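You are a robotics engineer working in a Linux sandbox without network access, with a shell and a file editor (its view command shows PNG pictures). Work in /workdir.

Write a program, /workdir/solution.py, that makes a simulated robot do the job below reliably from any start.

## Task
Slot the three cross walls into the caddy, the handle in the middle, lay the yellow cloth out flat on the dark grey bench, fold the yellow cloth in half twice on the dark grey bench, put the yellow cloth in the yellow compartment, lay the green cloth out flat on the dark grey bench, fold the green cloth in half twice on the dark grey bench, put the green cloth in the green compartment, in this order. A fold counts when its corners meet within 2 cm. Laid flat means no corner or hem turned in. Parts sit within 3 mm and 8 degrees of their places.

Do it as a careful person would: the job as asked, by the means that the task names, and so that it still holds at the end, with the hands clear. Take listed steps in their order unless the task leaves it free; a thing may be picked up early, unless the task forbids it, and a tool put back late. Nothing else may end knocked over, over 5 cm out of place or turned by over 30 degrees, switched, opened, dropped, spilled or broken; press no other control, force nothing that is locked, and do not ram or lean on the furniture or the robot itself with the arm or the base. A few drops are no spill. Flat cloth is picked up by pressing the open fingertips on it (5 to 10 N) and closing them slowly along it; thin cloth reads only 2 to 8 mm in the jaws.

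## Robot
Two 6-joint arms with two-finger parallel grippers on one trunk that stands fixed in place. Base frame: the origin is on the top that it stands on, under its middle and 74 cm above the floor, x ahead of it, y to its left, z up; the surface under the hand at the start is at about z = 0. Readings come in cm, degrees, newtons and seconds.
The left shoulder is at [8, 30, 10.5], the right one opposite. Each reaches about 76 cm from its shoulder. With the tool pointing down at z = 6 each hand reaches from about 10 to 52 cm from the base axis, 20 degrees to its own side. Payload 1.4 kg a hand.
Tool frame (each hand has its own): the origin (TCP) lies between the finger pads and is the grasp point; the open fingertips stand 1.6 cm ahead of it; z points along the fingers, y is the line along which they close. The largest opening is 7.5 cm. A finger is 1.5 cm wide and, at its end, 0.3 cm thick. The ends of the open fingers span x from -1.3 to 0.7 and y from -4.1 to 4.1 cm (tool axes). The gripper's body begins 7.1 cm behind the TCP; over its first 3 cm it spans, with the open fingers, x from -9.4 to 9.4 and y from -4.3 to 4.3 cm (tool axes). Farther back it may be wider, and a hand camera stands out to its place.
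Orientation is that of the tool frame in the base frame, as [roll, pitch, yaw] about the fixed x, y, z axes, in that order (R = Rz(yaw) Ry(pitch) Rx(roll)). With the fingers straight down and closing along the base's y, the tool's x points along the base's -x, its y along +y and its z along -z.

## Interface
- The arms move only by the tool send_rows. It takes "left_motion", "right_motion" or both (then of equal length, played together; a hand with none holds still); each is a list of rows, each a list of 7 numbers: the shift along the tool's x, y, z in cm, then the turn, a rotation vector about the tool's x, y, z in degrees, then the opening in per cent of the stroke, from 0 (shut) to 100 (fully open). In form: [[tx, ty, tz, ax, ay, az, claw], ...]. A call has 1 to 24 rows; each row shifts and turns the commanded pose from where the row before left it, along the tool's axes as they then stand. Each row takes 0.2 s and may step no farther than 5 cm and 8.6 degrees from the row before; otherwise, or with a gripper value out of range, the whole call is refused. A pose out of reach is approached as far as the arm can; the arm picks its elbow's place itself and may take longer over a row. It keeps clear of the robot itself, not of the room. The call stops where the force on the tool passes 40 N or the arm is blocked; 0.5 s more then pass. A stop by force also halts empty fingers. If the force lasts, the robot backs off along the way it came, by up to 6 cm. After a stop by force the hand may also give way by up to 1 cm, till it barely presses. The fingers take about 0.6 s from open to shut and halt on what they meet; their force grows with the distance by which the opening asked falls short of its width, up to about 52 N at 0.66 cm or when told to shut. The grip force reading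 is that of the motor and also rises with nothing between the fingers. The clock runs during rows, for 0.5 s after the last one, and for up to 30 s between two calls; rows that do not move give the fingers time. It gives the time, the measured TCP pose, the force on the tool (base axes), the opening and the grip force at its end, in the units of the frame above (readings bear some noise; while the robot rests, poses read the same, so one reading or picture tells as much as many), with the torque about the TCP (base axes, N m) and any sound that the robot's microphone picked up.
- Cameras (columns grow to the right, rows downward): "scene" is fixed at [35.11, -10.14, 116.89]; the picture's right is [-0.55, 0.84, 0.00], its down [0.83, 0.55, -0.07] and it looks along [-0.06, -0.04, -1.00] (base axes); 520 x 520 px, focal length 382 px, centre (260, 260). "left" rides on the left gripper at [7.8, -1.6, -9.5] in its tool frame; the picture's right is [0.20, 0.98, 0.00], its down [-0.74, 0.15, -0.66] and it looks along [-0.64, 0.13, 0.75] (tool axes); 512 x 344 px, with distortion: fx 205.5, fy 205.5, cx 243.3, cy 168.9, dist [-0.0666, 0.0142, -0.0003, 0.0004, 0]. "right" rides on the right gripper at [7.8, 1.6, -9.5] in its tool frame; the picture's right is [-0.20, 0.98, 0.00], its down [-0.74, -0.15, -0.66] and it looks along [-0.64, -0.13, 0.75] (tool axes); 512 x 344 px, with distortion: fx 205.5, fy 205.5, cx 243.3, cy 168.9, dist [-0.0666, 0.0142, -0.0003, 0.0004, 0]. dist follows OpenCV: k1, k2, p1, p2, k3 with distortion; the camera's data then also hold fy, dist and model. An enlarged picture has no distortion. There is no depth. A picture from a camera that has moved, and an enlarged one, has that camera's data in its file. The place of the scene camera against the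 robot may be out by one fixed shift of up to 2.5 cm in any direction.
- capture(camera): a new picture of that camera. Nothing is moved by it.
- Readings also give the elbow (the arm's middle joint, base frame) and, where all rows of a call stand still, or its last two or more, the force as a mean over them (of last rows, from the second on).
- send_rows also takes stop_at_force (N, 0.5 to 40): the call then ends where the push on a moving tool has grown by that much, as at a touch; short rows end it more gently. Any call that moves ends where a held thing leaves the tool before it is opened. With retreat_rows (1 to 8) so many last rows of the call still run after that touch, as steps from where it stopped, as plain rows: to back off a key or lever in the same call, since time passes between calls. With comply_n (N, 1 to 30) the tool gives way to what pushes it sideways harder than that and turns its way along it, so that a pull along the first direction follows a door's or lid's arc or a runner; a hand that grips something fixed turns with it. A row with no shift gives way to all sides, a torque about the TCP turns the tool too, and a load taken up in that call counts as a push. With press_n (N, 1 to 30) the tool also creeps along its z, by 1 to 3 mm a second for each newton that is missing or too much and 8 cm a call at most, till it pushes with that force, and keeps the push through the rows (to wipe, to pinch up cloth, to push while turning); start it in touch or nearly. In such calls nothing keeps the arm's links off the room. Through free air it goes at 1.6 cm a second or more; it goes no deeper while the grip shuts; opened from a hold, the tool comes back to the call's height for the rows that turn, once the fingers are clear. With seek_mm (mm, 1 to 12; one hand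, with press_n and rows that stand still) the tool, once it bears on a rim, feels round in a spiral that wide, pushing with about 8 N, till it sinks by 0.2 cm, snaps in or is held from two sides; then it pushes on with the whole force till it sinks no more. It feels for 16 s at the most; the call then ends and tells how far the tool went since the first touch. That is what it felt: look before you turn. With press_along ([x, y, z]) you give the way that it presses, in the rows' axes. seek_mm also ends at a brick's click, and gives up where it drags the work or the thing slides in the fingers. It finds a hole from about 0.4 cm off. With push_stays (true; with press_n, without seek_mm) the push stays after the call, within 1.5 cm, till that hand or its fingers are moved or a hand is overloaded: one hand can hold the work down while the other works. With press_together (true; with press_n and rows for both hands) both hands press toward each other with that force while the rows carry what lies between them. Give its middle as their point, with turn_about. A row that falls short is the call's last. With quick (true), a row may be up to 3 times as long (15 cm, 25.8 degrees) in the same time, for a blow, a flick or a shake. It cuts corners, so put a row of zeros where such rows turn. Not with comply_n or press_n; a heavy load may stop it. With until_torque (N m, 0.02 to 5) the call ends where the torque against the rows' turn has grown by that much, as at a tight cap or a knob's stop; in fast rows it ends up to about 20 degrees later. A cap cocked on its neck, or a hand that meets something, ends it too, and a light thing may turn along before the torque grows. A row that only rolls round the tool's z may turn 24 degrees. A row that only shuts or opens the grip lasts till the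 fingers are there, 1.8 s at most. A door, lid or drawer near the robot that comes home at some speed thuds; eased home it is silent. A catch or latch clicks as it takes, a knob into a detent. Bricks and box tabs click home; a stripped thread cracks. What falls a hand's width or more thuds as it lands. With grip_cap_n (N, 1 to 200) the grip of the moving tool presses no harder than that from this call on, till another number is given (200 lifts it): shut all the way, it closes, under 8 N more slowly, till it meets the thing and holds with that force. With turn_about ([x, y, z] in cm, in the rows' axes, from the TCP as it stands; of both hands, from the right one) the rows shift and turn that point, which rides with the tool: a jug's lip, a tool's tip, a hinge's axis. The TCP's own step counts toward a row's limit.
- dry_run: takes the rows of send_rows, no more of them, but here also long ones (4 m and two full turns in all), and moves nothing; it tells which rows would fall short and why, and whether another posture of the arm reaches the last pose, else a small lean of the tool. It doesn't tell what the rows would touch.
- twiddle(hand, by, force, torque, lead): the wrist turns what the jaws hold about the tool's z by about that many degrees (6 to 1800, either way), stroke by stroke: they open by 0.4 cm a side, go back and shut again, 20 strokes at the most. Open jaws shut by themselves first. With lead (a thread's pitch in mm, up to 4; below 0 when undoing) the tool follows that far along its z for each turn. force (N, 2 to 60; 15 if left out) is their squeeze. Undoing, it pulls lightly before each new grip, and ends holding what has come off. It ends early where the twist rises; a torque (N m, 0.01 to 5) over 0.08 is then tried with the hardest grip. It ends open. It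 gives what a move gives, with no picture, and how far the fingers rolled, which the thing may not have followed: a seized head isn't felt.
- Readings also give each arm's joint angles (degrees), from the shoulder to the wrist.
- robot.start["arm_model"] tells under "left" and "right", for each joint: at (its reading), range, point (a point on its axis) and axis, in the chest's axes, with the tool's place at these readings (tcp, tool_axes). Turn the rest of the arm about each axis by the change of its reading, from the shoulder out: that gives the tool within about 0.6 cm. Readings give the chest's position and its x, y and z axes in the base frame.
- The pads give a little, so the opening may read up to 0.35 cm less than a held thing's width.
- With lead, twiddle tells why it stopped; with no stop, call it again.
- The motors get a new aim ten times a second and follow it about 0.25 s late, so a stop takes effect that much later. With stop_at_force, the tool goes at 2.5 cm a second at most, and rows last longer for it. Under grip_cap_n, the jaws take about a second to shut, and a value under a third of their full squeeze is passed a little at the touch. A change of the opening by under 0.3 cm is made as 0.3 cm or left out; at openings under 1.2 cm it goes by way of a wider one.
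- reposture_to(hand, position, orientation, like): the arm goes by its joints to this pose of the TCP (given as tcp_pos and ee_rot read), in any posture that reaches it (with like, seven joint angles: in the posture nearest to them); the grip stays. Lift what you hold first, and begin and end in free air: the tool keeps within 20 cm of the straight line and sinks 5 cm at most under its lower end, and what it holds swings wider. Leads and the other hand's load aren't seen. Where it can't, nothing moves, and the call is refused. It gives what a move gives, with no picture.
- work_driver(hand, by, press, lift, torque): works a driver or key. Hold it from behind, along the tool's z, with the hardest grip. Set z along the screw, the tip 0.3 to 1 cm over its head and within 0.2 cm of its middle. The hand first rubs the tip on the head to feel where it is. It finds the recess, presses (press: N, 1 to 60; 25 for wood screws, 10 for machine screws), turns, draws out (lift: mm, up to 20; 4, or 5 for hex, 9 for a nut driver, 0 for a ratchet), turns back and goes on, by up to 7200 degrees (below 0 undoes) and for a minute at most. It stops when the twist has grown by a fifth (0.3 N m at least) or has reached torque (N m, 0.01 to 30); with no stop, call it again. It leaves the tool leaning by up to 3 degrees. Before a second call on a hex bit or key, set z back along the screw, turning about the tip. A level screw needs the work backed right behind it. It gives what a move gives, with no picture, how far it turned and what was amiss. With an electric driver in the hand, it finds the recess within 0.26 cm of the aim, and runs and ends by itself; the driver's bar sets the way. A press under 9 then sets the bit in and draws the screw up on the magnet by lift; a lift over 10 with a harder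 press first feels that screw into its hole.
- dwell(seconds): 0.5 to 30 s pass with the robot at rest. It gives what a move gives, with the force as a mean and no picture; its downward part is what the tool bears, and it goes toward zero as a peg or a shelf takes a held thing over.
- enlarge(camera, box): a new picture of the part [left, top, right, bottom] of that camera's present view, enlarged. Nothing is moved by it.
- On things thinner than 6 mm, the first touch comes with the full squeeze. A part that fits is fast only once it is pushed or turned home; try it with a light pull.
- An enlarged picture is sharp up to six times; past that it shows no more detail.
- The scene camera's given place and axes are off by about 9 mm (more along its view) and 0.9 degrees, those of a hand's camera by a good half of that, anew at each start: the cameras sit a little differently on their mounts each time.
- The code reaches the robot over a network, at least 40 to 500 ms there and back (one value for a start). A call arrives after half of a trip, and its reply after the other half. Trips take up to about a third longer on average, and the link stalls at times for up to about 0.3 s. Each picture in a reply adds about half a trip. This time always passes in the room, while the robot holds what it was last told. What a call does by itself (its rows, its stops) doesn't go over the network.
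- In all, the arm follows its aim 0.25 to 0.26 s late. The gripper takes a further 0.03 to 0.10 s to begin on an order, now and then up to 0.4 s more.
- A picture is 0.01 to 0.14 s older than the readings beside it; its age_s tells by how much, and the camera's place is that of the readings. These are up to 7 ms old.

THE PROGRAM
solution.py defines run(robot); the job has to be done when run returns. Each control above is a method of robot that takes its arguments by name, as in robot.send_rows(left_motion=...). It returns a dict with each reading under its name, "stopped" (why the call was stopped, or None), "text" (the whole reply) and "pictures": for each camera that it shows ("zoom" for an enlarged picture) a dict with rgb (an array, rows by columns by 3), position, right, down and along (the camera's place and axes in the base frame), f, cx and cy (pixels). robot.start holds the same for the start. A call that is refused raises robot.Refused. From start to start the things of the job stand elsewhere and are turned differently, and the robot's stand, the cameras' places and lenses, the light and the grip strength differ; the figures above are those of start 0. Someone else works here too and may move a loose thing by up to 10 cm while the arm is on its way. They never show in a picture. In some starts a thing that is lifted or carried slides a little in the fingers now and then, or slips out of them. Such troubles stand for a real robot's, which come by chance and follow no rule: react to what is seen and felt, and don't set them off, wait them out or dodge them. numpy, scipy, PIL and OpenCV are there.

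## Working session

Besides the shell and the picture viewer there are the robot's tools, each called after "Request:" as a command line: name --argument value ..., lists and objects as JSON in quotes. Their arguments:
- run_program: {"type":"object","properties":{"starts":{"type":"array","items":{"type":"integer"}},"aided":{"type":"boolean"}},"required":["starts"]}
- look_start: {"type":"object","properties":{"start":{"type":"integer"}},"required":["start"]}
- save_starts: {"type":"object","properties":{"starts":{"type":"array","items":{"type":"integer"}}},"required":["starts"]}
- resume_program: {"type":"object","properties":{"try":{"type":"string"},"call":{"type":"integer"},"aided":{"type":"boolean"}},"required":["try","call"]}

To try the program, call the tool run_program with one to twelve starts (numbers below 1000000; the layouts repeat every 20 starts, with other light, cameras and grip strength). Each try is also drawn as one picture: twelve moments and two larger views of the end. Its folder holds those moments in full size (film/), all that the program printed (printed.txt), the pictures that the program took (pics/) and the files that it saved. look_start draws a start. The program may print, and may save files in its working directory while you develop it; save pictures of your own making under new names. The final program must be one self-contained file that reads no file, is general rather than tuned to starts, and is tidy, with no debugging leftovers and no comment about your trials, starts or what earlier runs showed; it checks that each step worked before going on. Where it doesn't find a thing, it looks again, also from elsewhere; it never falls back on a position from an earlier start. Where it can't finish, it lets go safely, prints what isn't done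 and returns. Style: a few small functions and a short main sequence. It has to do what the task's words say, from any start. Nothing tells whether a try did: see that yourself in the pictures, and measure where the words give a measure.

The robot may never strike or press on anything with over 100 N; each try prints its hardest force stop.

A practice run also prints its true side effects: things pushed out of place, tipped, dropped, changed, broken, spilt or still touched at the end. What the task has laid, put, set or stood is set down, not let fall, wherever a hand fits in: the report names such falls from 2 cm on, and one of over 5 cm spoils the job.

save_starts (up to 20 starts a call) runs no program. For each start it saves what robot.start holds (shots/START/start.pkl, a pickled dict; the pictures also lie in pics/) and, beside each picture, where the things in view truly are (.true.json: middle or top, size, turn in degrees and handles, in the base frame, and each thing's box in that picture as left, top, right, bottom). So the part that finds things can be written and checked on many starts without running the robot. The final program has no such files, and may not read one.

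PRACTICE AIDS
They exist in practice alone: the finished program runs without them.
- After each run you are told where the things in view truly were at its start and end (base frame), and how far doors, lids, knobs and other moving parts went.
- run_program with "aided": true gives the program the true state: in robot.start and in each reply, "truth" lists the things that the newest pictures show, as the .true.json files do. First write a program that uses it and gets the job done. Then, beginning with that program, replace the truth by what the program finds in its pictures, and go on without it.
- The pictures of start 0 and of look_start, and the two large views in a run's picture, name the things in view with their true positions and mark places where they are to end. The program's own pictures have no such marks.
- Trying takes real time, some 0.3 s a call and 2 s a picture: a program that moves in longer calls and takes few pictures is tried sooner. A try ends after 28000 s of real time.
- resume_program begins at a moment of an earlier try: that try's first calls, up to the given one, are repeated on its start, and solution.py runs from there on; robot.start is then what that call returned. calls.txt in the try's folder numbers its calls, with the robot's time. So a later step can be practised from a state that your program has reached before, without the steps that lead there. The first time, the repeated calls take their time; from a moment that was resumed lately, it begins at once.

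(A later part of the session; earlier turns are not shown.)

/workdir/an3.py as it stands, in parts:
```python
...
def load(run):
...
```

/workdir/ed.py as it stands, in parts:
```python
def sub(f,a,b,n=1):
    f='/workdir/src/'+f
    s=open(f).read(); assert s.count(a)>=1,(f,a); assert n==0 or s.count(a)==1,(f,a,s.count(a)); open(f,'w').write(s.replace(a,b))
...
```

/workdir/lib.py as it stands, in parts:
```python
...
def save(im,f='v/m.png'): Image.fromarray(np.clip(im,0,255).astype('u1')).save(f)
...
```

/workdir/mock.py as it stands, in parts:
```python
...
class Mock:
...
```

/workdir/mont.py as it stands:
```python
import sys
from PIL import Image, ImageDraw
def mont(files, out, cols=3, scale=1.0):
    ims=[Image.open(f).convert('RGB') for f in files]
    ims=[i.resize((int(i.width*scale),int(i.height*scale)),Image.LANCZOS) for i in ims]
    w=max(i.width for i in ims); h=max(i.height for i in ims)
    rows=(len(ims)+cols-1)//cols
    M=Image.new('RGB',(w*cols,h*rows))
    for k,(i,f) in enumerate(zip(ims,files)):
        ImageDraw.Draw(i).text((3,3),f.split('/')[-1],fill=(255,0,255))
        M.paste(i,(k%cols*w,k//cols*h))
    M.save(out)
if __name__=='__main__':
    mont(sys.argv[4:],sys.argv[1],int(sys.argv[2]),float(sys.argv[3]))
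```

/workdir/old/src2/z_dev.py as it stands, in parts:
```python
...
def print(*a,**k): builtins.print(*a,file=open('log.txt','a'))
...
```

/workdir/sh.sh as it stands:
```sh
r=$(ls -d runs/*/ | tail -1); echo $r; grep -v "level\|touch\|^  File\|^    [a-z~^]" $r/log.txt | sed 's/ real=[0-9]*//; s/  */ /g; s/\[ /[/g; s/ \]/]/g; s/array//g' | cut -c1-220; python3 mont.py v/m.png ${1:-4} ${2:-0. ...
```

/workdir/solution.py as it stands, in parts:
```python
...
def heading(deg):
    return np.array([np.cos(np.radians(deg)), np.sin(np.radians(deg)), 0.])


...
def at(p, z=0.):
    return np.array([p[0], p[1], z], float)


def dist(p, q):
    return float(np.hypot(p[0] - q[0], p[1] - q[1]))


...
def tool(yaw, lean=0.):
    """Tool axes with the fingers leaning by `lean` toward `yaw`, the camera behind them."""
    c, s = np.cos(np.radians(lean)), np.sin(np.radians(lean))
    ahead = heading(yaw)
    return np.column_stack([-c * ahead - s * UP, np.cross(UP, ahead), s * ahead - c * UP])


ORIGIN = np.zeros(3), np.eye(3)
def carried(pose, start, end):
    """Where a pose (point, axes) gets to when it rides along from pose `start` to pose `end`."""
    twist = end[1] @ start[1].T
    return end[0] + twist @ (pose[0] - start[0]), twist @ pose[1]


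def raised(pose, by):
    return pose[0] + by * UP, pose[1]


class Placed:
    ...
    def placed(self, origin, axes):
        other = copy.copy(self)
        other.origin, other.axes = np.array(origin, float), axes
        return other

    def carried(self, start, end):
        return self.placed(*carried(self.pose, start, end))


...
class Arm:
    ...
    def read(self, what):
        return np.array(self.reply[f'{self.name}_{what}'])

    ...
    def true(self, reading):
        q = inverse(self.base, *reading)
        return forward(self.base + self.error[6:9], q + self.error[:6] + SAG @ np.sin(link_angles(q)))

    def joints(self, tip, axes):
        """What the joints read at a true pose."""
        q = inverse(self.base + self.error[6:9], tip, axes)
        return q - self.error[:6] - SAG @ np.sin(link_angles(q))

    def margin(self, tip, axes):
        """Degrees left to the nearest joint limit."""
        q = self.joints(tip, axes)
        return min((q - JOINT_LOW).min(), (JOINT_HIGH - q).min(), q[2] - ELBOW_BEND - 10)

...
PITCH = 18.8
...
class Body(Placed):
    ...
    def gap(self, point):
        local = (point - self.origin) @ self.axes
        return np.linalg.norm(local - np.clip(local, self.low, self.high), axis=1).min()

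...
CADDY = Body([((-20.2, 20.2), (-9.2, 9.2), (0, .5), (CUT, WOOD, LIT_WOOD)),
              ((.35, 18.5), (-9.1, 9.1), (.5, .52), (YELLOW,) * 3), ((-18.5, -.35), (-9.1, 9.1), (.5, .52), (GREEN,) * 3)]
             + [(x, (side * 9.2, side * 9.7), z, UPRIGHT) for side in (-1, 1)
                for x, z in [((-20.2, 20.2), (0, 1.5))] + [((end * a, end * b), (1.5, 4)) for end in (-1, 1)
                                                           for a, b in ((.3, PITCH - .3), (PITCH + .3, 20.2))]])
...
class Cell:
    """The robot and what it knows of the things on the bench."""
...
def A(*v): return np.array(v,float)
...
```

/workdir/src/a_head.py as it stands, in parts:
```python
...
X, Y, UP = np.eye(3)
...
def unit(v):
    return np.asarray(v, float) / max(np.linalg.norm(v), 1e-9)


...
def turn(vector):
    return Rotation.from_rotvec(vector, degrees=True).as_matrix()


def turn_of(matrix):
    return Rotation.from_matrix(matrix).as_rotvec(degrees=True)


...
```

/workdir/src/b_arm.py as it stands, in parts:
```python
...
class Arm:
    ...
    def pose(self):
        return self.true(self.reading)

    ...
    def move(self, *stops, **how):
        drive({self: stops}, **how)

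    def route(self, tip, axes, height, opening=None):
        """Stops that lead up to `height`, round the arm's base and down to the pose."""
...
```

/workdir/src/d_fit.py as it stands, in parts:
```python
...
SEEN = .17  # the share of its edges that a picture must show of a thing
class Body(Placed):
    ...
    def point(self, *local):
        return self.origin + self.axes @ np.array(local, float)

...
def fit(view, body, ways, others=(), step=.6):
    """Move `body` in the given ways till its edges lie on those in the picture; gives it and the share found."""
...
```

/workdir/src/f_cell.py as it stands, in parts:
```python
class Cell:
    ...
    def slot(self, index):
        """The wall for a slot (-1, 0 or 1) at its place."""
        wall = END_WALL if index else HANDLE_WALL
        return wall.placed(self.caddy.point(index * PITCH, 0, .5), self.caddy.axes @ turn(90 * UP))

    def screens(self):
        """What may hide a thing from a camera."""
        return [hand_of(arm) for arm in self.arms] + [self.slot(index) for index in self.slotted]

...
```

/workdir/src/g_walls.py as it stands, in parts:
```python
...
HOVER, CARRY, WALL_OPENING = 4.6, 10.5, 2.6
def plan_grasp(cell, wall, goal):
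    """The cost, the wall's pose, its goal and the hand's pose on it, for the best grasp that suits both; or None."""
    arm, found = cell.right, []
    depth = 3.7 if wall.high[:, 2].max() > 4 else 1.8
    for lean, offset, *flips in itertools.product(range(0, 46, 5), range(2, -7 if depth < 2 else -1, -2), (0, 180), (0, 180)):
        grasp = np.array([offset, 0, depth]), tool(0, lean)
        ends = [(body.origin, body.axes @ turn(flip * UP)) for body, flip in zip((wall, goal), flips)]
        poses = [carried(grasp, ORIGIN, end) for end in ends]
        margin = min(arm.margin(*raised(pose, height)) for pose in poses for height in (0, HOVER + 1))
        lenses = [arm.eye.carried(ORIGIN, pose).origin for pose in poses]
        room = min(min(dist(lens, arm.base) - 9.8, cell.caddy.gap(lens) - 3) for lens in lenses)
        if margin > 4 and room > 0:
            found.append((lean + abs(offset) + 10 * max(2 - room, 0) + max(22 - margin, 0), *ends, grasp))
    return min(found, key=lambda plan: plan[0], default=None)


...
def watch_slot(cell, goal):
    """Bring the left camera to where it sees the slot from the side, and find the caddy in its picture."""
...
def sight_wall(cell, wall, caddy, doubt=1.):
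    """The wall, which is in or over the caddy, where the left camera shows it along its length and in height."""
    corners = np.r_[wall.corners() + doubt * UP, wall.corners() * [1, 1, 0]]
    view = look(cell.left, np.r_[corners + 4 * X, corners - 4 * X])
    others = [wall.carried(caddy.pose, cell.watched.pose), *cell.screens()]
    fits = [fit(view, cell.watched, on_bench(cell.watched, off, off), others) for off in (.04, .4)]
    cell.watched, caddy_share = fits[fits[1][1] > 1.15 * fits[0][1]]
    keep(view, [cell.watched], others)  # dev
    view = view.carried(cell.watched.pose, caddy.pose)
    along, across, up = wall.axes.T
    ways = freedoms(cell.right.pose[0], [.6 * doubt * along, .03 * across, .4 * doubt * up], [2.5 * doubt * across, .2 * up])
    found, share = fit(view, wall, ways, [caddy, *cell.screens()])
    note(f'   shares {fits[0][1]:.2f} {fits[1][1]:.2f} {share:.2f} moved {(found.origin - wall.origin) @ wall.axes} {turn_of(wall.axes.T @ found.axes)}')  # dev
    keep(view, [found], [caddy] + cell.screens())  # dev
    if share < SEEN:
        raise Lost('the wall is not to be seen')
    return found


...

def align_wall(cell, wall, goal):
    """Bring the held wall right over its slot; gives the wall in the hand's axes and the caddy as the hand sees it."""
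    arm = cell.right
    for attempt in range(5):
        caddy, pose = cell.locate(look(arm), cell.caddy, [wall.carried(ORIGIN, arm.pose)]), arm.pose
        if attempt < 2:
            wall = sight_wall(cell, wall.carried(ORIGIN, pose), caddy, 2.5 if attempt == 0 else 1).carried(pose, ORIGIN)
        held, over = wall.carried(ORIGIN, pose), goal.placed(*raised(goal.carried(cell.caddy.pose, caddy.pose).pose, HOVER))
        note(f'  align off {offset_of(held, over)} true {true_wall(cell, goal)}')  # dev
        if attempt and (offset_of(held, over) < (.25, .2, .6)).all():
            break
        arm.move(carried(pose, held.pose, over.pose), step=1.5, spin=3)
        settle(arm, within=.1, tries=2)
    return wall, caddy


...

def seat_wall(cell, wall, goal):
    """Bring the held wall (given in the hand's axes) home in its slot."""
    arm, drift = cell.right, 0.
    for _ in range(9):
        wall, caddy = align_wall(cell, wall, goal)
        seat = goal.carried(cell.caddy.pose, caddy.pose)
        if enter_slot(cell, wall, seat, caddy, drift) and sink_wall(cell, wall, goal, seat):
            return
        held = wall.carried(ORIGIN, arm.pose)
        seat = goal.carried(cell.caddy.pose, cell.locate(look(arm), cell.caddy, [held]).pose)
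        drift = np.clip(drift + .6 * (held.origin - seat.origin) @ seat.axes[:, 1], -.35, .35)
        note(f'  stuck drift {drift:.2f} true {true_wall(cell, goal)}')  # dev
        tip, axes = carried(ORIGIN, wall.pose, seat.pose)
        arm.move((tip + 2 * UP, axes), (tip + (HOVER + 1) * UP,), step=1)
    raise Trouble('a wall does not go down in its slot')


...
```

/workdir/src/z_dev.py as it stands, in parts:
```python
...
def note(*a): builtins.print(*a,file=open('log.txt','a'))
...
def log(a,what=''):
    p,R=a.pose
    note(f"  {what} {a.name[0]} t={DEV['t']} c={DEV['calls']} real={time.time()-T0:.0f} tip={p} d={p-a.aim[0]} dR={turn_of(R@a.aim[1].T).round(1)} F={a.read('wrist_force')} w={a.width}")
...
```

View /workdir/v/m.png

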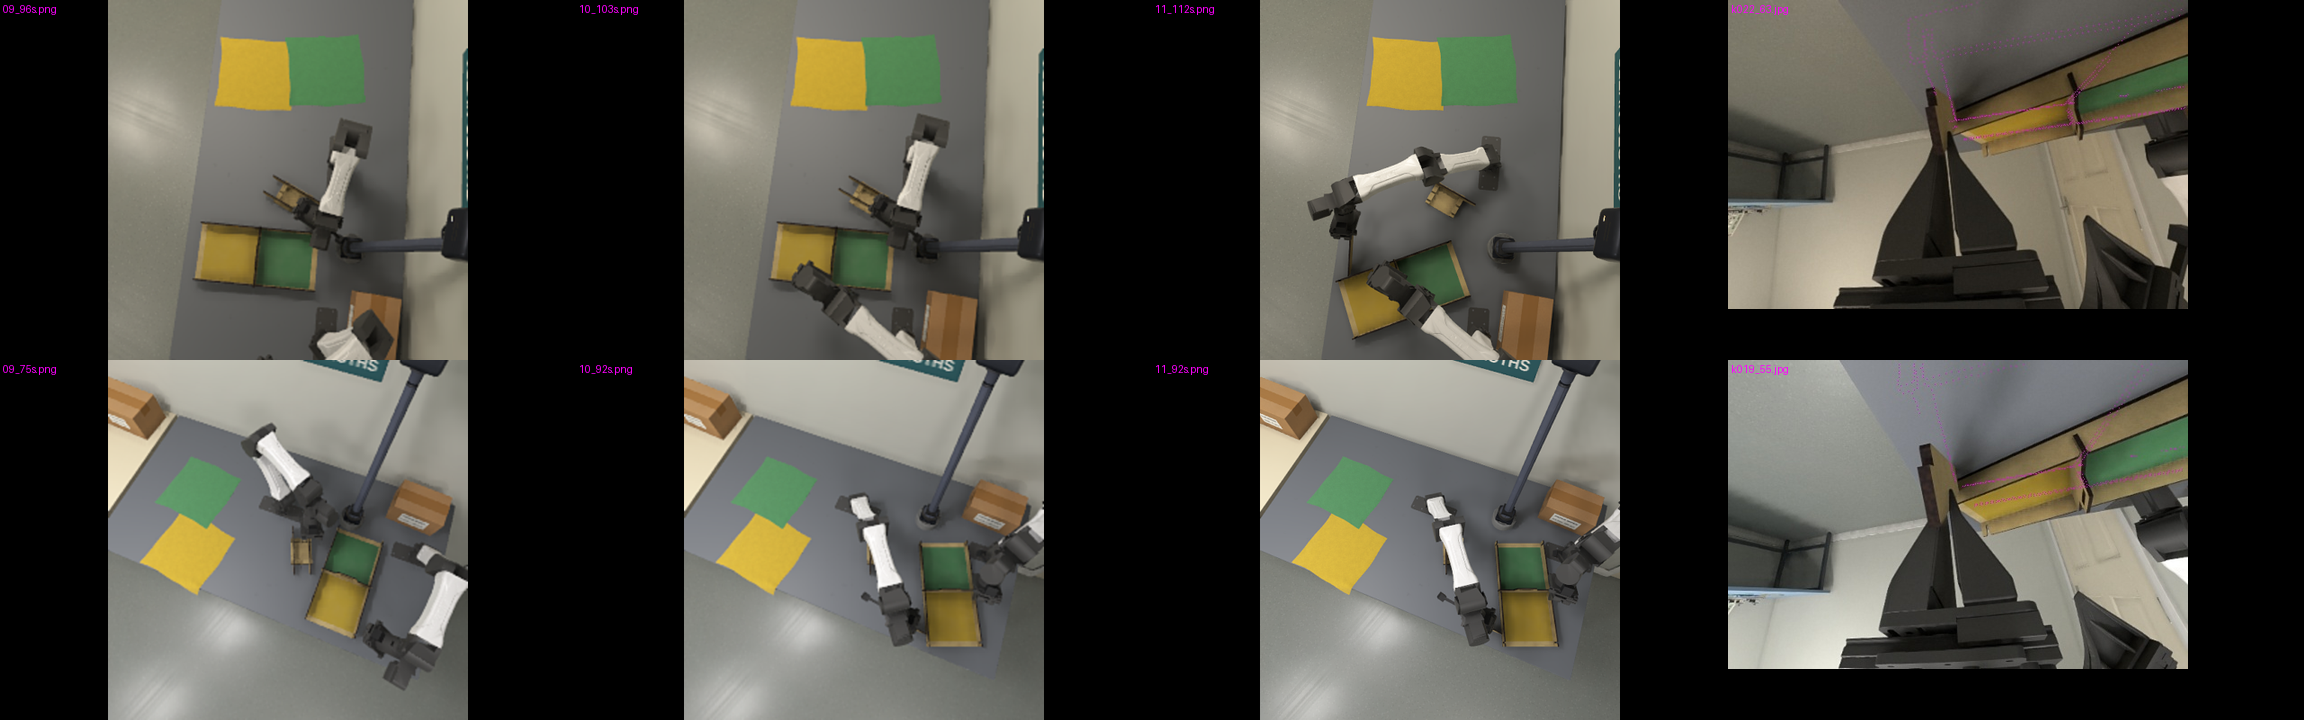

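```bash
cd /workdir && python3 - <<'E'
from PIL import Image
ims=[Image.open(f'runs/057_start{s}/film.png') for s in (21,28)]
print(ims[0].size)
W,H=ims[0].size
M=Image.new('RGB',(W,2*700))
for k,i in enumerate(ims): M.paste(i.crop((0,H-700,W,H)),(0,700*k))
M.save('v/m.png')
E
grep -n "== slot" runs/05[17]*/log.txt | sed 's/runs.//; s/.log.txt:[0-9]*:== slot//; s/  */ /g' | grep -v " 0 place" | awk '{print $1,$2,$6,$7,$NF}' | tr '\n' ';'
```

```text
(1280, 1000)
051_start0 1 [-4. 0. 40;051_start0 -1 [0. 0. 5;051_start1 1 [-6. 0. 35;051_start1 -1 [0. 0. 5;051_start2 1 [-4. 0. 25;051_start2 -1 [0. 0. 5;051_start3 1 [-4. 0. 35;051_start3 -1 [0. 0. 5;051_start4 1 [2. 0. 35;051_start4 -1 [2. 0. 0;051_start5 1 [-4. 0. 25;051_start5 -1 [0. 0. 5;051_start6 1 [-4. 0. 25;051_start6 -1 [0. 0. 5;051_start7 1 [-2. 0. 30;051_start7 -1 [0. 0. 5;051_start8 1 [-4. 0. 25;051_start8 -1 [0. 0. 5;051_start9 1 [-2. 0. 30;051_start9 -1 [0. 0. 5;057_start21 1 [-6. 0. 35;057_start22 1 [-4. 0. 25;057_start22 -1 [0. 0. 5;057_start23 1 [-4. 0. 35;057_start23 -1 [0. 0. 5;057_start24 1 [2. 0. 35;057_start24 -1 [2. 0. 0;057_start25 1 [-4. 0. 25;057_start25 -1 [0. 0. 5;057_start26 1 [-2. 0. 25;057_start26 -1 [0. 0. 5;057_start27 1 [-2. 0. 30;057_start27 -1 [0. 0. 5;057_start28 1 [-4. 0. 25;057_start29 1 [-2. 0. 30;057_start29 -1 [0. 0. 5;057_start30 1 [-4. 0. 25;057_start30 -1 [0. 0. 5;057_start31 1 [-6. 0. 40;057_start31 -1 [0. 0. 10;
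```

View /workdir/v/m.png

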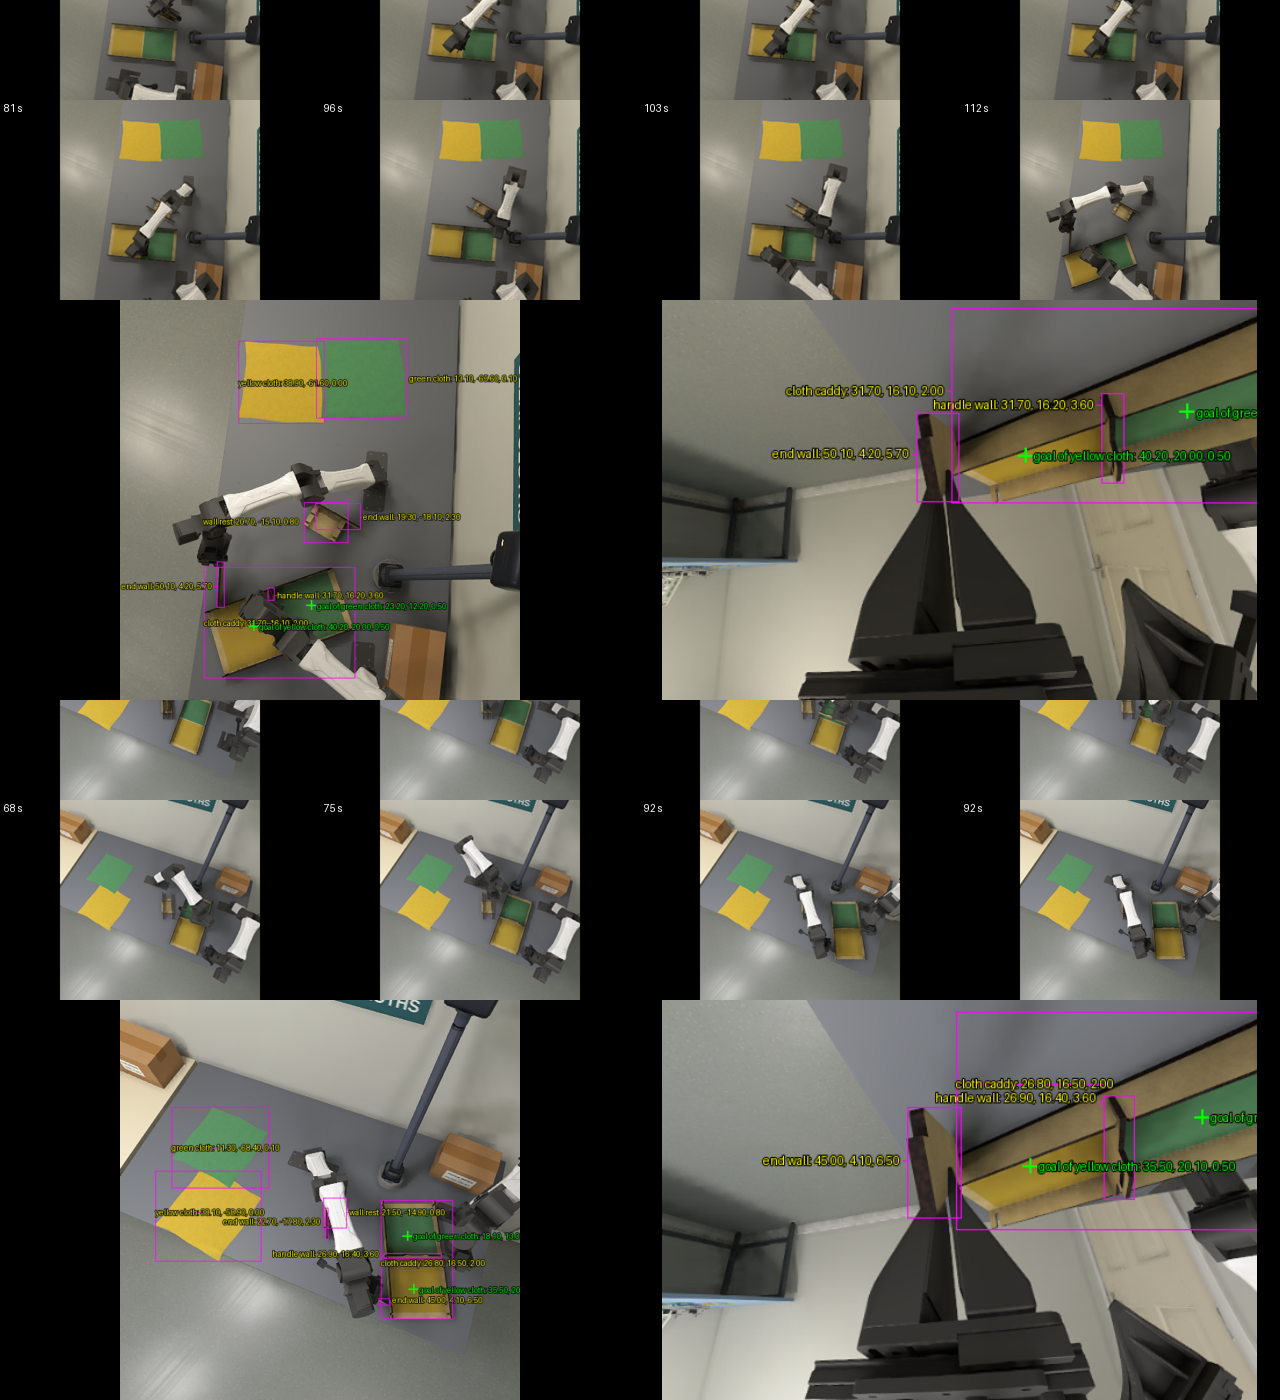

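```bash
cd /workdir && cat > t26.py <<'E'
import pickle,numpy as np
from mock import Mock
g={}; exec(open('solution.py').read(),g); globals().update({k:v for k,v in g.items() if not k.startswith('__')})
cell=Cell(Mock(0)); arm=cell.right
for cx in (26,31):
  for off in (0,.6):
    print(cx,off,[ (lean,round(min(arm.margin(A(cx+PITCH,5.5+off,z),tool(90,lean)) for z in (2.3,7.9)),0)) for lean in range(20,61,5)])
print('left',[(cx,[ (lean,round(min(cell.left.margin(A(cx+PITCH,5.5,z),tool(-90,lean)) for z in (2.3,7.9)),0)) for lean in range(0,41,10)]) for cx in (26,31)])
print(arm.joints(A(49.8,6,2.3),tool(90,45)),arm.joints(A(49.8,6,7.9),tool(90,45)))
import json,glob
for n in range(20):
    T=json.load(open(glob.glob(f'shots/{n}/pics/*scene*.true.json')[0])); T=T if isinstance(T,list) else T.get('things',T)
    r=[t for t in T if t['name']=='wall rest'][0]; c=[t for t in T if t['name']=='cloth caddy'][0]
    cell.caddy=CADDY.placed(at(c['centre']),np.eye(3)); out=[]
    yaw=[t for t in T if 'wall' in t['name'] and 'rest' not in t['name']][0]['yaw']
    for lean in (25,30,35,40,45,50):
        best=-99
        for pl in (-3.2,3.2):
          for f in (0,180):
            p=at(r['centre'],2.3)+pl*heading(yaw+90); pose=p,tool(yaw+f,lean)
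            lens=arm.eye.carried(ORIGIN,pose).origin
            if min(dist(lens,arm.base)-9.8,cell.caddy.gap(lens)-3)>0: best=max(best,min(arm.margin(*raised(pose,h)) for h in (0,5.6)))
        out.append(round(best))
    print(n,c['centre'][0],r['centre'][:2],yaw,out)
E
python3 t26.py
```

```text
26 0 [(20, np.float64(-10.0)), (25, np.float64(-0.0)), (30, np.float64(19.0)), (35, np.float64(28.0)), (40, np.float64(36.0)), (45, np.float64(44.0)), (50, np.float64(48.0)), (55, np.float64(43.0)), (60, np.float64(39.0))]
26 0.6 [(20, np.float64(-10.0)), (25, np.float64(-10.0)), (30, np.float64(16.0)), (35, np.float64(28.0)), (40, np.float64(36.0)), (45, np.float64(44.0)), (50, np.float64(48.0)), (55, np.float64(44.0)), (60, np.float64(39.0))]
31 0 [(20, np.float64(-10.0)), (25, np.float64(-10.0)), (30, np.float64(-10.0)), (35, np.float64(-10.0)), (40, np.float64(7.0)), (45, np.float64(22.0)), (50, np.float64(32.0)), (55, np.float64(40.0)), (60, np.float64(37.0))]
31 0.6 [(20, np.float64(-10.0)), (25, np.float64(-10.0)), (30, np.float64(-10.0)), (35, np.float64(-10.0)), (40, np.float64(3.0)), (45, np.float64(20.0)), (50, np.float64(30.0)), (55, np.float64(39.0)), (60, np.float64(38.0))]
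left [(26, [(0, np.float64(-15.0)), (10, np.float64(5.0)), (20, np.float64(16.0)), (30, np.float64(25.0)), (40, np.float64(34.0))]), (31, [(0, np.float64(-13.0)), (10, np.float64(-10.0)), (20, np.float64(-5.0)), (30, np.float64(14.0)), (40, np.float64(25.0))])]
[ 30.91  50.9   57.61  43.93  37.35 -49.75] [ 30.91  51.47  43.81  57.15  37.35 -49.75]
0 31.0 [28.1, -15.3] 165.0 [34, 35, 38, 40, 39, 24]
1 31.0 [20.5, -15.6] 155.0 [22, 22, 21, 14, 11, 6]
2 26.0 [31.1, -23.4] 157.0 [36, 40, 38, 35, 32, 29]
3 31.0 [27.4, -16.2] 162.0 [32, 34, 36, 38, 39, 37]
4 26.0 [23.1, -24.0] -143.0 [-41, -44, -46, -47, -49, -51]
5 26.0 [30.7, -18.9] -143.0 [41, 37, 32, 27, 22, 17]
6 26.0 [26.8, -19.7] 165.0 [34, 36, 35, 33, 30, 28]
7 26.0 [25.5, -15.1] -145.0 [35, 30, 26, 21, 16, 11]
8 26.0 [21.5, -15.0] -157.0 [34, 30, 26, 22, 18, 15]
9 26.0 [23.4, -14.6] -176.0 [35, 37, 34, 31, 28, 25]
10 26.0 [29.7, -19.9] 174.0 [39, 39, 35, 31, 27, 23]
11 31.0 [31.6, -17.5] 176.0 [40, 44, 40, 36, 32, 28]
12 26.0 [29.8, -25.2] -157.0 [36, 32, 27, 23, 18, 14]
13 31.0 [29.0, -16.1] -151.0 [39, 34, 29, 24, 19, 14]
14 26.0 [26.2, -16.1] -152.0 [36, 31, 26, 22, 17, 12]
15 31.0 [33.3, -16.8] -171.0 [44, 44, 39, 34, 29, 24]
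16 31.0 [34.1, -14.7] 162.0 [37, 41, 41, 38, 34, 31]
17 31.0 [24.7, -14.3] 176.0 [34, 36, 38, 36, 33, 31]
18 26.0 [25.2, -13.7] -172.0 [38, 39, 35, 31, 28, 24]
19 26.0 [29.1, -21.5] 147.0 [31, 32, 34, 35, 36, 37]
```

```bash
cd /workdir && sed -n '/## wall0/,/## wall1/p' runs/057_start27/log.txt | sed 's/ real=[0-9]*//; s/  */ /g' | cut -c1-190 | tail -22; grep -h "sunk\|released" runs/05[17]*/log.txt | sed 's/  */ /g; s/caddy.*//; s/\[ /[/g' | awk '/sunk/{a=$0} /released/{print a}' | sort -k2,2n | awk '{printf "%s\n",$0}' | cut -c1-100 | tail -22
```

```text
## wall0 call 14 t=27.2
== slot 0 place 0 grasp [0. 0. 3.7] lean 15
 locate share 0.44 moved [ 0.17 -0.05 0.02] [ 0.15 0.2 -0.09]
 before grip r t=38.5 c=19 tip=[ 25.88 -14.69 4.13] d=[ 0.29 0.24 -0.08] dR=[ 0.7 -0.2 0. ] F=[-2.9 -1.2 -1.4] w=2.59
 gripped r t=39.8 c=20 tip=[ 25.88 -14.67 4.12] d=[ 0.29 0.27 -0.09] dR=[ 0.7 -0.2 -0.1] F=[-1.8 -0.9 0. ] w=0.42
 watch share 0.47 [-0.11 -0.16 -0.09] [ 0. 0.05 -0.26]
 watch share 0.50 [-0.13 -0.11 -0.05] [ 0.05 0.1 -0.25]
 locate share 0.59 moved [-0.08 0.27 0.35] [ 0.45 -0.08 0.07]
 shares 0.42 0.42 0.44 moved [-0.25 -0.01 -0.71] [ 0. -1.33 0.09]
 align off [1.1 0.39 2.16] true [-0.1 -0.8 6.7] yaw 0 tilt 0 z [7.2, 13.5] caddy [26.0, 5.5] 90.0
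 locate share 0.58 moved [0.02 0.07 0.3 ] [ 0.37 0.06 -0.27]
 shares 0.42 0.42 0.43 moved [-0.36 -0. 0.06] [ 0. 0.91 -0.05]
 align off [0.25 0.08 0.2 ] true [-0.1 -0.1 4.6] yaw 0 tilt 1 z [5.0, 11.5] caddy [26.0, 5.5] 90.0
 mouth r t=62.4 c=33 tip=[25.61 6.12 7.99] d=[-0.21 -0.15 0.82] dR=[ 0.4 -0.1 -0.4] F=[1.5 5.1 5.5] w=0.42
 half down r t=65.9 c=34 tip=[25.63 6.2 6.05] d=[-0.18 -0.06 -0.02] dR=[-0. 0.1 0.3] F=[1.4 3. 1.6] w=0.4
 shares 0.44 0.44 0.40 moved [-0.47 0. 0.05] [ 0. 4.48 -0.02]
 half off [0.56 0.01 1.72] [-0.53 0. 0.93] true [ 0. -0.3 0.9] yaw 0 tilt 4 z [0.7, 8.4] caddy [26.0, 5.5] 90.0
 locate share 0.53 moved [-0.14 0.11 0.31] [ 0.45 0.01 -0.07]
 shares 0.45 0.45 0.31 moved [-0.31 -0. -0.22] [-0. 0.83 0. ]
 sunk 0.23 0.12 [-0.31 -0. 0.18] true [ 0. -0.2 0.5] yaw 0 tilt 3 z [0.5, 7.8] caddy [26.0, 5.5] 90.0
 released [ 0. -0.2 0.5] yaw 0 tilt 3 z [0.5, 7.8] caddy [26.0, 5.5] 90.0
## wall1 call 39 t=72.3
 sunk 0.04 0.08 [0.11 0. 0.06] true [-0. 0.2 0.05] yaw 0 tilt 0 z [0.5, 4.0] 
 sunk 0.04 0.11 [-0.06 0. 0.08] true [0. -0.1 0.05] yaw 0 tilt 0 z [0.5, 4.0] 
 sunk 0.04 0.12 [-0.05 -0. 0.08] true [-0. -0.1 0.05] yaw 0 tilt 0 z [0.5, 4.0] 
 sunk 0.04 0.15 [0.15 0.01 0.09] true [-0.1 0. 0.05] yaw 0 tilt 0 z [0.5, 4.0] 
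 sunk 0.04 0.19 [0. 0. 0.12] true [0. -0.1 0.05] yaw 0 tilt 0 z [0.5, 4.0] 
 sunk 0.04 0.29 [0.18 0. 0.16] true [0. -0.1 0.05] yaw 0 tilt 0 z [0.5, 4.0] 
 sunk 0.05 0.05 [0.01 0. 0.05] true [0. -0.1 0.05] yaw 0 tilt 0 z [0.5, 4.0] 
 sunk 0.05 0.07 [-0. -0. 0.06] true [-0. -0.1 0.05] yaw 0 tilt 0 z [0.5, 4.0] 
 sunk 0.05 0.07 [-0.11 -0. 0.06] true [0. -0.2 0.05] yaw 0 tilt 0 z [0.5, 4.0] 
 sunk 0.05 0.09 [0.15 0. 0.07] true [0. 0. 0.05] yaw 0 tilt 0 z [0.5, 4.0] 
 sunk 0.05 0.11 [-0.05 -0. 0.08] true [0. -0.1 0. ] yaw 0 tilt 0 z [0.5, 6.7] 
 sunk 0.05 0.13 [-0.05 0. 0.09] true [-0.1 0. 0.05] yaw 0 tilt 0 z [0.5, 4.0] 
 sunk 0.06 0.09 [-0.02 0. 0.08] true [-0. 0.1 0.05] yaw 0 tilt 0 z [0.5, 4.0] 
 sunk 0.06 0.10 [0.06 0. 0.08] true [0. 0. 0.] yaw 0 tilt 0 z [0.5, 6.7] 
 sunk 0.07 0.14 [0.01 0. 0.1 ] true [0. -0.1 0.05] yaw 0 tilt 0 z [0.5, 4.0] 
 sunk 0.09 0.16 [0. 0. 0.13] true [-0. -0.1 0.05] yaw 0 tilt 0 z [0.5, 4.0] 
 sunk 0.10 0.08 [0.06 0. 0.09] true [0. 0. 0.05] yaw 0 tilt 0 z [0.5, 4.0] 
 sunk 0.10 0.10 [0.12 0. 0.1 ] true [0. 0.1 0.05] yaw 0 tilt 0 z [0.5, 4.0] 
 sunk 0.10 0.12 [0.06 0. 0.11] true [0.1 0. 0.05] yaw 0 tilt 0 z [0.5, 4.0] 
 sunk 0.13 0.06 [-0. 0.01 0.1 ] true [0. 0. 0.05] yaw 0 tilt 0 z [0.5, 4.0] 
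 sunk 0.23 0.12 [-0.31 -0. 0.18] true [0. -0.2 0.5] yaw 0 tilt 3 z [0.5, 7.8] 
 sunk 0.28 0.12 [-0.41 -0. 0.2 ] true [0. -0.4 0.5] yaw 0 tilt 3 z [0.5, 7.8] 
```

```bash
cd /workdir && for s in 23 25; do python3 - <<E
from PIL import Image
i=Image.open('runs/057_start$s/film.png'); i.crop((0,600,1280,1000)).save('v/f$s.png')
E
done; python3 mont.py v/m.png 2 .75 v/f23.png v/f25.png $(ls runs/057_start31/k*.jpg | sed -n '/_16[0-9]/p' | head -1) $(ls runs/057_start31/film/* | sed -n 6p); tail -22 runs/057_start25/log.txt | cut -c1-170 | sed 's/ real=[0-9]*//; s/  */ /g'
```

```text
 see green at [ 25.58 -17.8 ] 1.0 size [15.61 14.84] area 206 TRUE open 0.29 top 3.3 d [0.7 1. 1.3 1.5 1.6 1.6] corners [ 19.8 -25.5 0.1] [ 18.8 -24.2 0.2] [ 18.7 -
 done w [3. 3.05] d [0.7 1. 1.3 1.5 1.6 1.6] P [-12.4 -7.5 0.1] [-13.3 -6.2 0.2] [-13.5 -6.9 0.1] [-11.9 -6.7 0.5]
## greentwice call 424 t=666.7
PAR in {'low': 1.0, 'tilt': 18, 'flat': 1, 'shift': 0, 'depth': 4.8, 'spread': 0.6, 'inset': 5.5}
 touch r t=673.0 c=427 tip=[ 25.74 -17.75 0.3 ] d=[0.16 0.05 0.2 ] dR=[-0. -0.4 -0.1] F=[ 0.1 -0.1 3.9] w=7.5
 level 0.21 push 8.0 r t=674.4 c=428 tip=[ 25.73 -17.82 0.18] d=[ 0.15 -0.02 0.08] dR=[-0.2 -0.5 -0.1] F=[ 1.4 0.3 11.5] w=7.5
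 level -0.18 push 8.0 r t=675.3 c=429 tip=[ 25.71 -17.79 0.17] d=[0.12 0.02 0.1 ] dR=[ 0.4 -0.3 -0. ] F=[-1.5 -2. 10.4] w=7.5
 level -0.17 push 8.0 r t=676.1 c=430 tip=[ 25.77 -17.88 0.2 ] d=[ 0.19 -0.07 0.16] dR=[-0.2 -0.4 -0.2] F=[ 1.5 0.5 10.7] w=7.5
 level 0.02 push 8.0 r t=676.9 c=431 tip=[ 25.77 -17.87 0.23] d=[ 0.18 -0.06 0.22] dR=[-0.5 -0.6 -0.1] F=[ 2.6 1.4 10.1] w=7.5
 swivelled 89 r t=684.6 c=433 tip=[ 18.85 -16.43 0.34] d=[0.35 0.73 0.33] dR=[ 1.9 -0.4 -0.1] F=[ 3.9 2.9 12. ] w=7.48
 see green at [ 18.93 -17.13] 93.2 size [15.07 15.09] area 199 TRUE open 0.29 top 2.8 d [0.7 1.1 1.3 1.7 1.7 1.7] corners [ 26.5 -22.4 0.1] [ 25.1 -23.4 0.2] [ 25.8 
 before w [3. 5.52] d [0.7 1.1 1.3 1.7 1.7 1.7] P [-5.7 -7.3 0.1] [-6.6 -5.8 0.2] [-6.7 -6.5 0.1] [-5.1 -6.5 0.6]
 touch r t=704.6 c=443 tip=[ 18.91 -11.99 0.31] d=[0.04 0.04 0.21] dR=[0.1 0. 0.1] F=[-0.5 1.1 5.9] w=5.52
 level 0.37 push 8.0 r t=706.0 c=444 tip=[ 18.93 -12.07 0.21] d=[ 0.06 -0.05 0.11] dR=[-0.1 -0.1 0.1] F=[-0.7 1.1 12.7] w=5.52
 level 0.30 push 8.0 r t=706.9 c=445 tip=[ 18.87 -12. 0.16] d=[0.01 0.02 0.09] dR=[0. 0.1 0.1] F=[-1.4 -2.6 10.5] w=5.52
 level -0.07 push 8.0 r t=707.7 c=446 tip=[ 18.89 -12. 0.15] d=[0.03 0.02 0.11] dR=[-0.1 0.2 -0. ] F=[-1.5 -2.5 6.5] w=5.52
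 STOP 447 stopped in row 12 (right hand): the held thing left the tool; the commanded pose is now the measured one
 pinched r t=713.4 c=449 tip=[ 19.13 -14.34 0.37] d=[-0.07 0.18 0.07] dR=[0.4 0.1 0.1] F=[1.2 0.5 3.4] w=0.73
 pinched w [3. 0.73] d [0.7 1.1 1.2 1.5 1.7 1.7] P [-7.1 -6.7 0.1] [-7.9 -5.2 0.2] [-7.8 -5.9 0.1] [-6.4 -5.8 0.6]
 laid w [3. 0.25] d [0.7 0.8 1.5 1.9 2.4 2.8] P [-9.2 -5.7 2.8] [-9.2 -4.6 3.8] [-9.2 -5.2 3.4] [-8.1 -5.3 1.3]
 done w [3. 3.05] d [0.8 0.8 1.6 1.7 2.1 2.6] P [-9.2 -5.7 2.6] [-9.2 -4.5 3.6] [-9.2 -5.2 3.2] [-8.1 -5.3 1.4]
## greenin call 459 t=732.1
```

View /workdir/v/m.png

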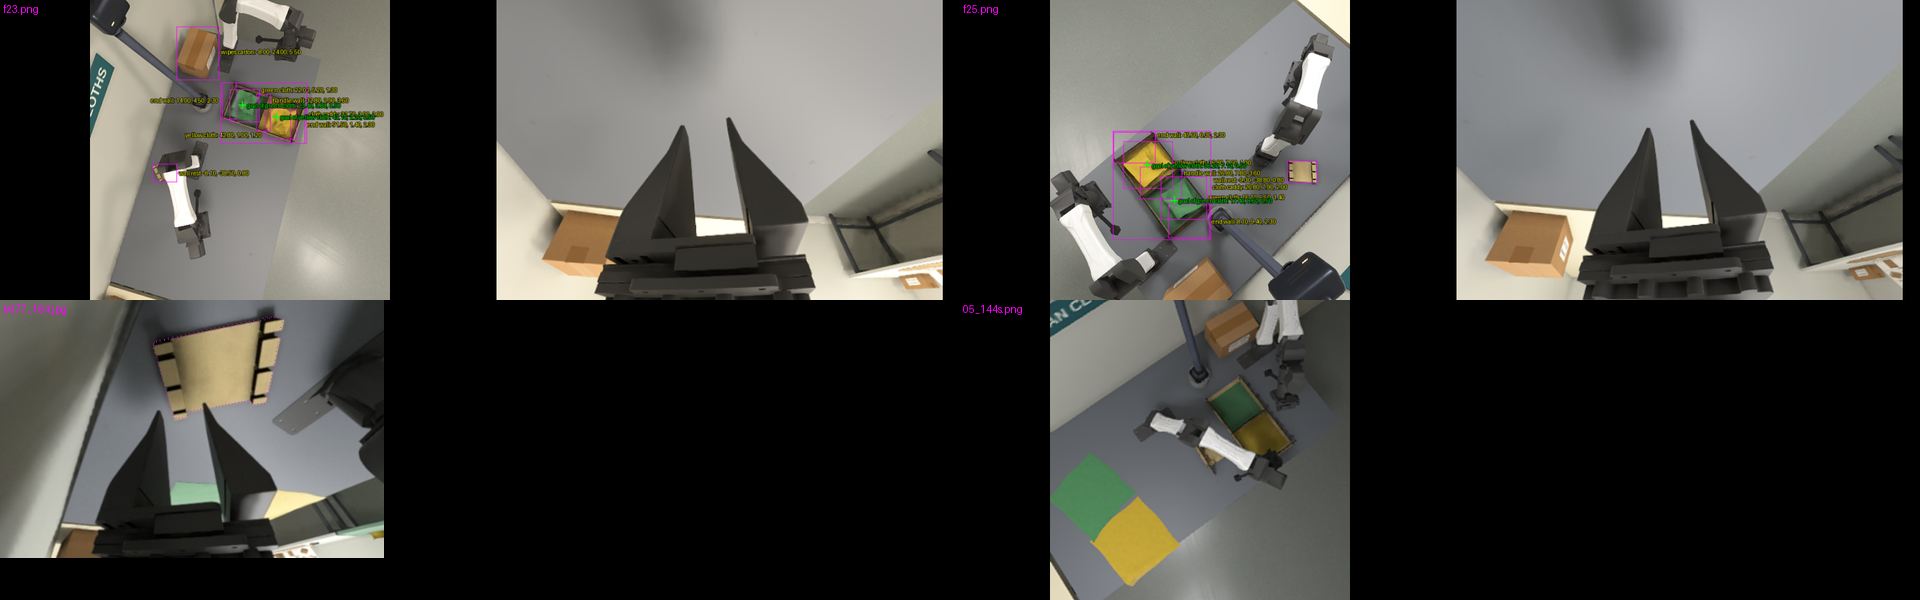

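```bash
cd /workdir && cat ed.py && PYTHONPATH=. python3 - <<'E'
from ed import *
f='g_walls.py'
sub(f,"""    for lean, offset, *flips in itertools.product(range(0, 46, 5), range(2, -7 if depth < 2 else -1, -2), (0, 180), (0, 180)):
        grasp = np.array([offset, 0, depth]), tool(0, lean)""","""    for lean, *flips in itertools.product(range(0, 46, 3), (0, 180), (0, 180)):
        grasp = depth * UP, tool(0, lean)""")
sub(f,"(lean + abs(offset) + 10","(lean + 10")
sub(f,"max(22 - margin, 0), *ends","max(18 - margin, 0), *ends")
sub(f,"""    found, share = fit(view, wall, ways, [caddy, *cell.screens()])
""","""    found, share, pivot = wall, 0., (cell.right.pose[0], np.eye(3))
    for tilt in (0, -3, 3, -7, 7, -11, 11):
        if abs(tilt) < 4 or share < 1.5 * SEEN:
            tilted = wall.carried(pivot, (pivot[0], turn(tilt * doubt * across)))
            found, share = max((found, share), fit(view, tilted, ways, [caddy, *cell.screens()]), key=lambda each: each[1])
            note(f'    tilt {tilt} share {share:.2f}')  # dev
""")
sub(f,"""def align_wall(cell, wall, goal):
    \"\"\"Bring the held wall right over its slot; gives the wall in the hand's axes and the caddy as the hand sees it.\"\"\"
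    arm = cell.right
""","""def level_wall(cell, wall, goal):
    \"\"\"Stand a wall that has slid in the fingers on the caddy's sides, under a light grip, till it sits as it should.\"\"\"
    arm, inward = cell.right, unit(cell.caddy.point(5, 0, 0) - at(goal.origin))
    perch = carried(ORIGIN, wall.pose, (goal.origin + 3 * inward + 2.6 * UP, goal.axes))
    note('  levelling')  # dev
    arm.move(raised(perch, HOVER + 1), raised(perch, 2.5), step=1.2)
    arm.move(perch, (), step=.4, grip_cap_n=5)
    log(arm, 'levelled')  # dev
    arm.move((), (), raised(perch, HOVER), step=1.2, grip_cap_n=200)


def align_wall(cell, wall, goal):
    \"\"\"Bring the held wall right over its slot; gives the wall in the hand's axes and the caddy as the hand sees it.\"\"\"
    arm = cell.right
""")
sub(f,"""def seat_wall(cell, wall, goal):
    \"\"\"Bring the held wall (given in the hand's axes) home in its slot.\"\"\"
    arm, drift = cell.right, 0.
    for _ in range(9):
        wall, caddy = align_wall(cell, wall, goal)
""","""def seat_wall(cell, gripped, index, flip):
    \"\"\"Bring the held wall (given in the hand's axes, as it was gripped) home in its slot.\"\"\"
    arm, goal, wall, drift = cell.right, cell.slot(index, flip), gripped, 0.
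    watch_slot(cell, goal)
    arm.move(*arm.route(*raised(carried(ORIGIN, wall.pose, goal.pose), HOVER + 3), CARRY - wall.origin[2]), step=2.5, spin=5)
    for _ in range(9):
        wall = sight_wall(cell, wall.carried(ORIGIN, arm.pose), cell.caddy, 2.5).carried(arm.pose, ORIGIN)
        if np.linalg.norm(turn_of(gripped.axes.T @ wall.axes)) > 6 or np.linalg.norm(wall.origin - gripped.origin) > 1.8:
            level_wall(cell, wall := gripped, goal)
            continue
        wall, caddy = align_wall(cell, wall, goal)
""")
E
grep -n "CARRY" src/*.py; cat > t27.py <<'E'
import json,glob,numpy as np,cv2
for n in range(20):
    T=json.load(open(glob.glob(f'shots/{n}/pics/*scene*.true.json')[0])); T=T if isinstance(T,list) else T.get('things',T)
    out=[]
    for t in T:
        if t['name'].endswith('cloth'):
            P=np.float32(t['own_corners'])[:,:2]
            out.append([round(-max(cv2.pointPolygonTest(P,(cx+a,cy+b),True) for a in (-5.6,0,5.6) for b in (-4.3,4.3)),1) for cx,cy in ((-10,-43),(-10,-41))])
    print(n,out,end='; ')
E
python3 t27.py
```

```text
def sub(f,a,b,n=1):
    f='/workdir/src/'+f
    s=open(f).read(); assert s.count(a)>=1,(f,a); assert n==0 or s.count(a)==1,(f,a,s.count(a)); open(f,'w').write(s.replace(a,b))
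def cut(f,a,b,new):
    "replace from the start of a up to the start of b (b=None: to the end)"
    f='/workdir/src/'+f
    s=open(f).read(); i=s.index(a); j=len(s) if b is None else s.index(b,i+1); open(f,'w').write(s[:i]+new+s[j:])
src/g_walls.py:5:HOVER, CARRY, WALL_OPENING = 4.6, 10.5, 2.6
src/g_walls.py:151:    arm.move(*arm.route(*raised(carried(ORIGIN, wall.pose, goal.pose), HOVER + 3), CARRY - wall.origin[2]), step=2.5, spin=5)
src/g_walls.py:196:    arm.move(*arm.route(*raised(carried(grasp, ORIGIN, end), HOVER + 3), grasp[0][2] + CARRY), step=2.5, spin=5)Traceback (most recent call last):
  File "/workdir/t27.py", line 8, in <module>
    out.append([round(-max(cv2.pointPolygonTest(P,(cx+a,cy+b),True) for a in (-5.6,0,5.6) for b in (-4.3,4.3)),1) for cx,cy in ((-10,-43),(-10,-41))])
                       ~~~^^^^^^^^^^^^^^^^^^^^^^^^^^^^^^^^^^^^^^^^^^^^^^^^^^^^^^^^^^^^^^^^^^^^^^^^^^^^^^^^^^^^
  File "/workdir/t27.py", line 8, in <genexpr>
    out.append([round(-max(cv2.pointPolygonTest(P,(cx+a,cy+b),True) for a in (-5.6,0,5.6) for b in (-4.3,4.3)),1) for cx,cy in ((-10,-43),(-10,-41))])
                           ~~~~~~~~~~~~~~~~~~~~^^^^^^^^^^^^^^^^^^^^
cv2.error: OpenCV(4.12.0) /io/opencv/modules/imgproc/src/geometry.cpp:105: error: (-215:Assertion failed) total >= 0 && (depth == CV_32S || depth == CV_32F) in function 'pointPolygonTest'
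```

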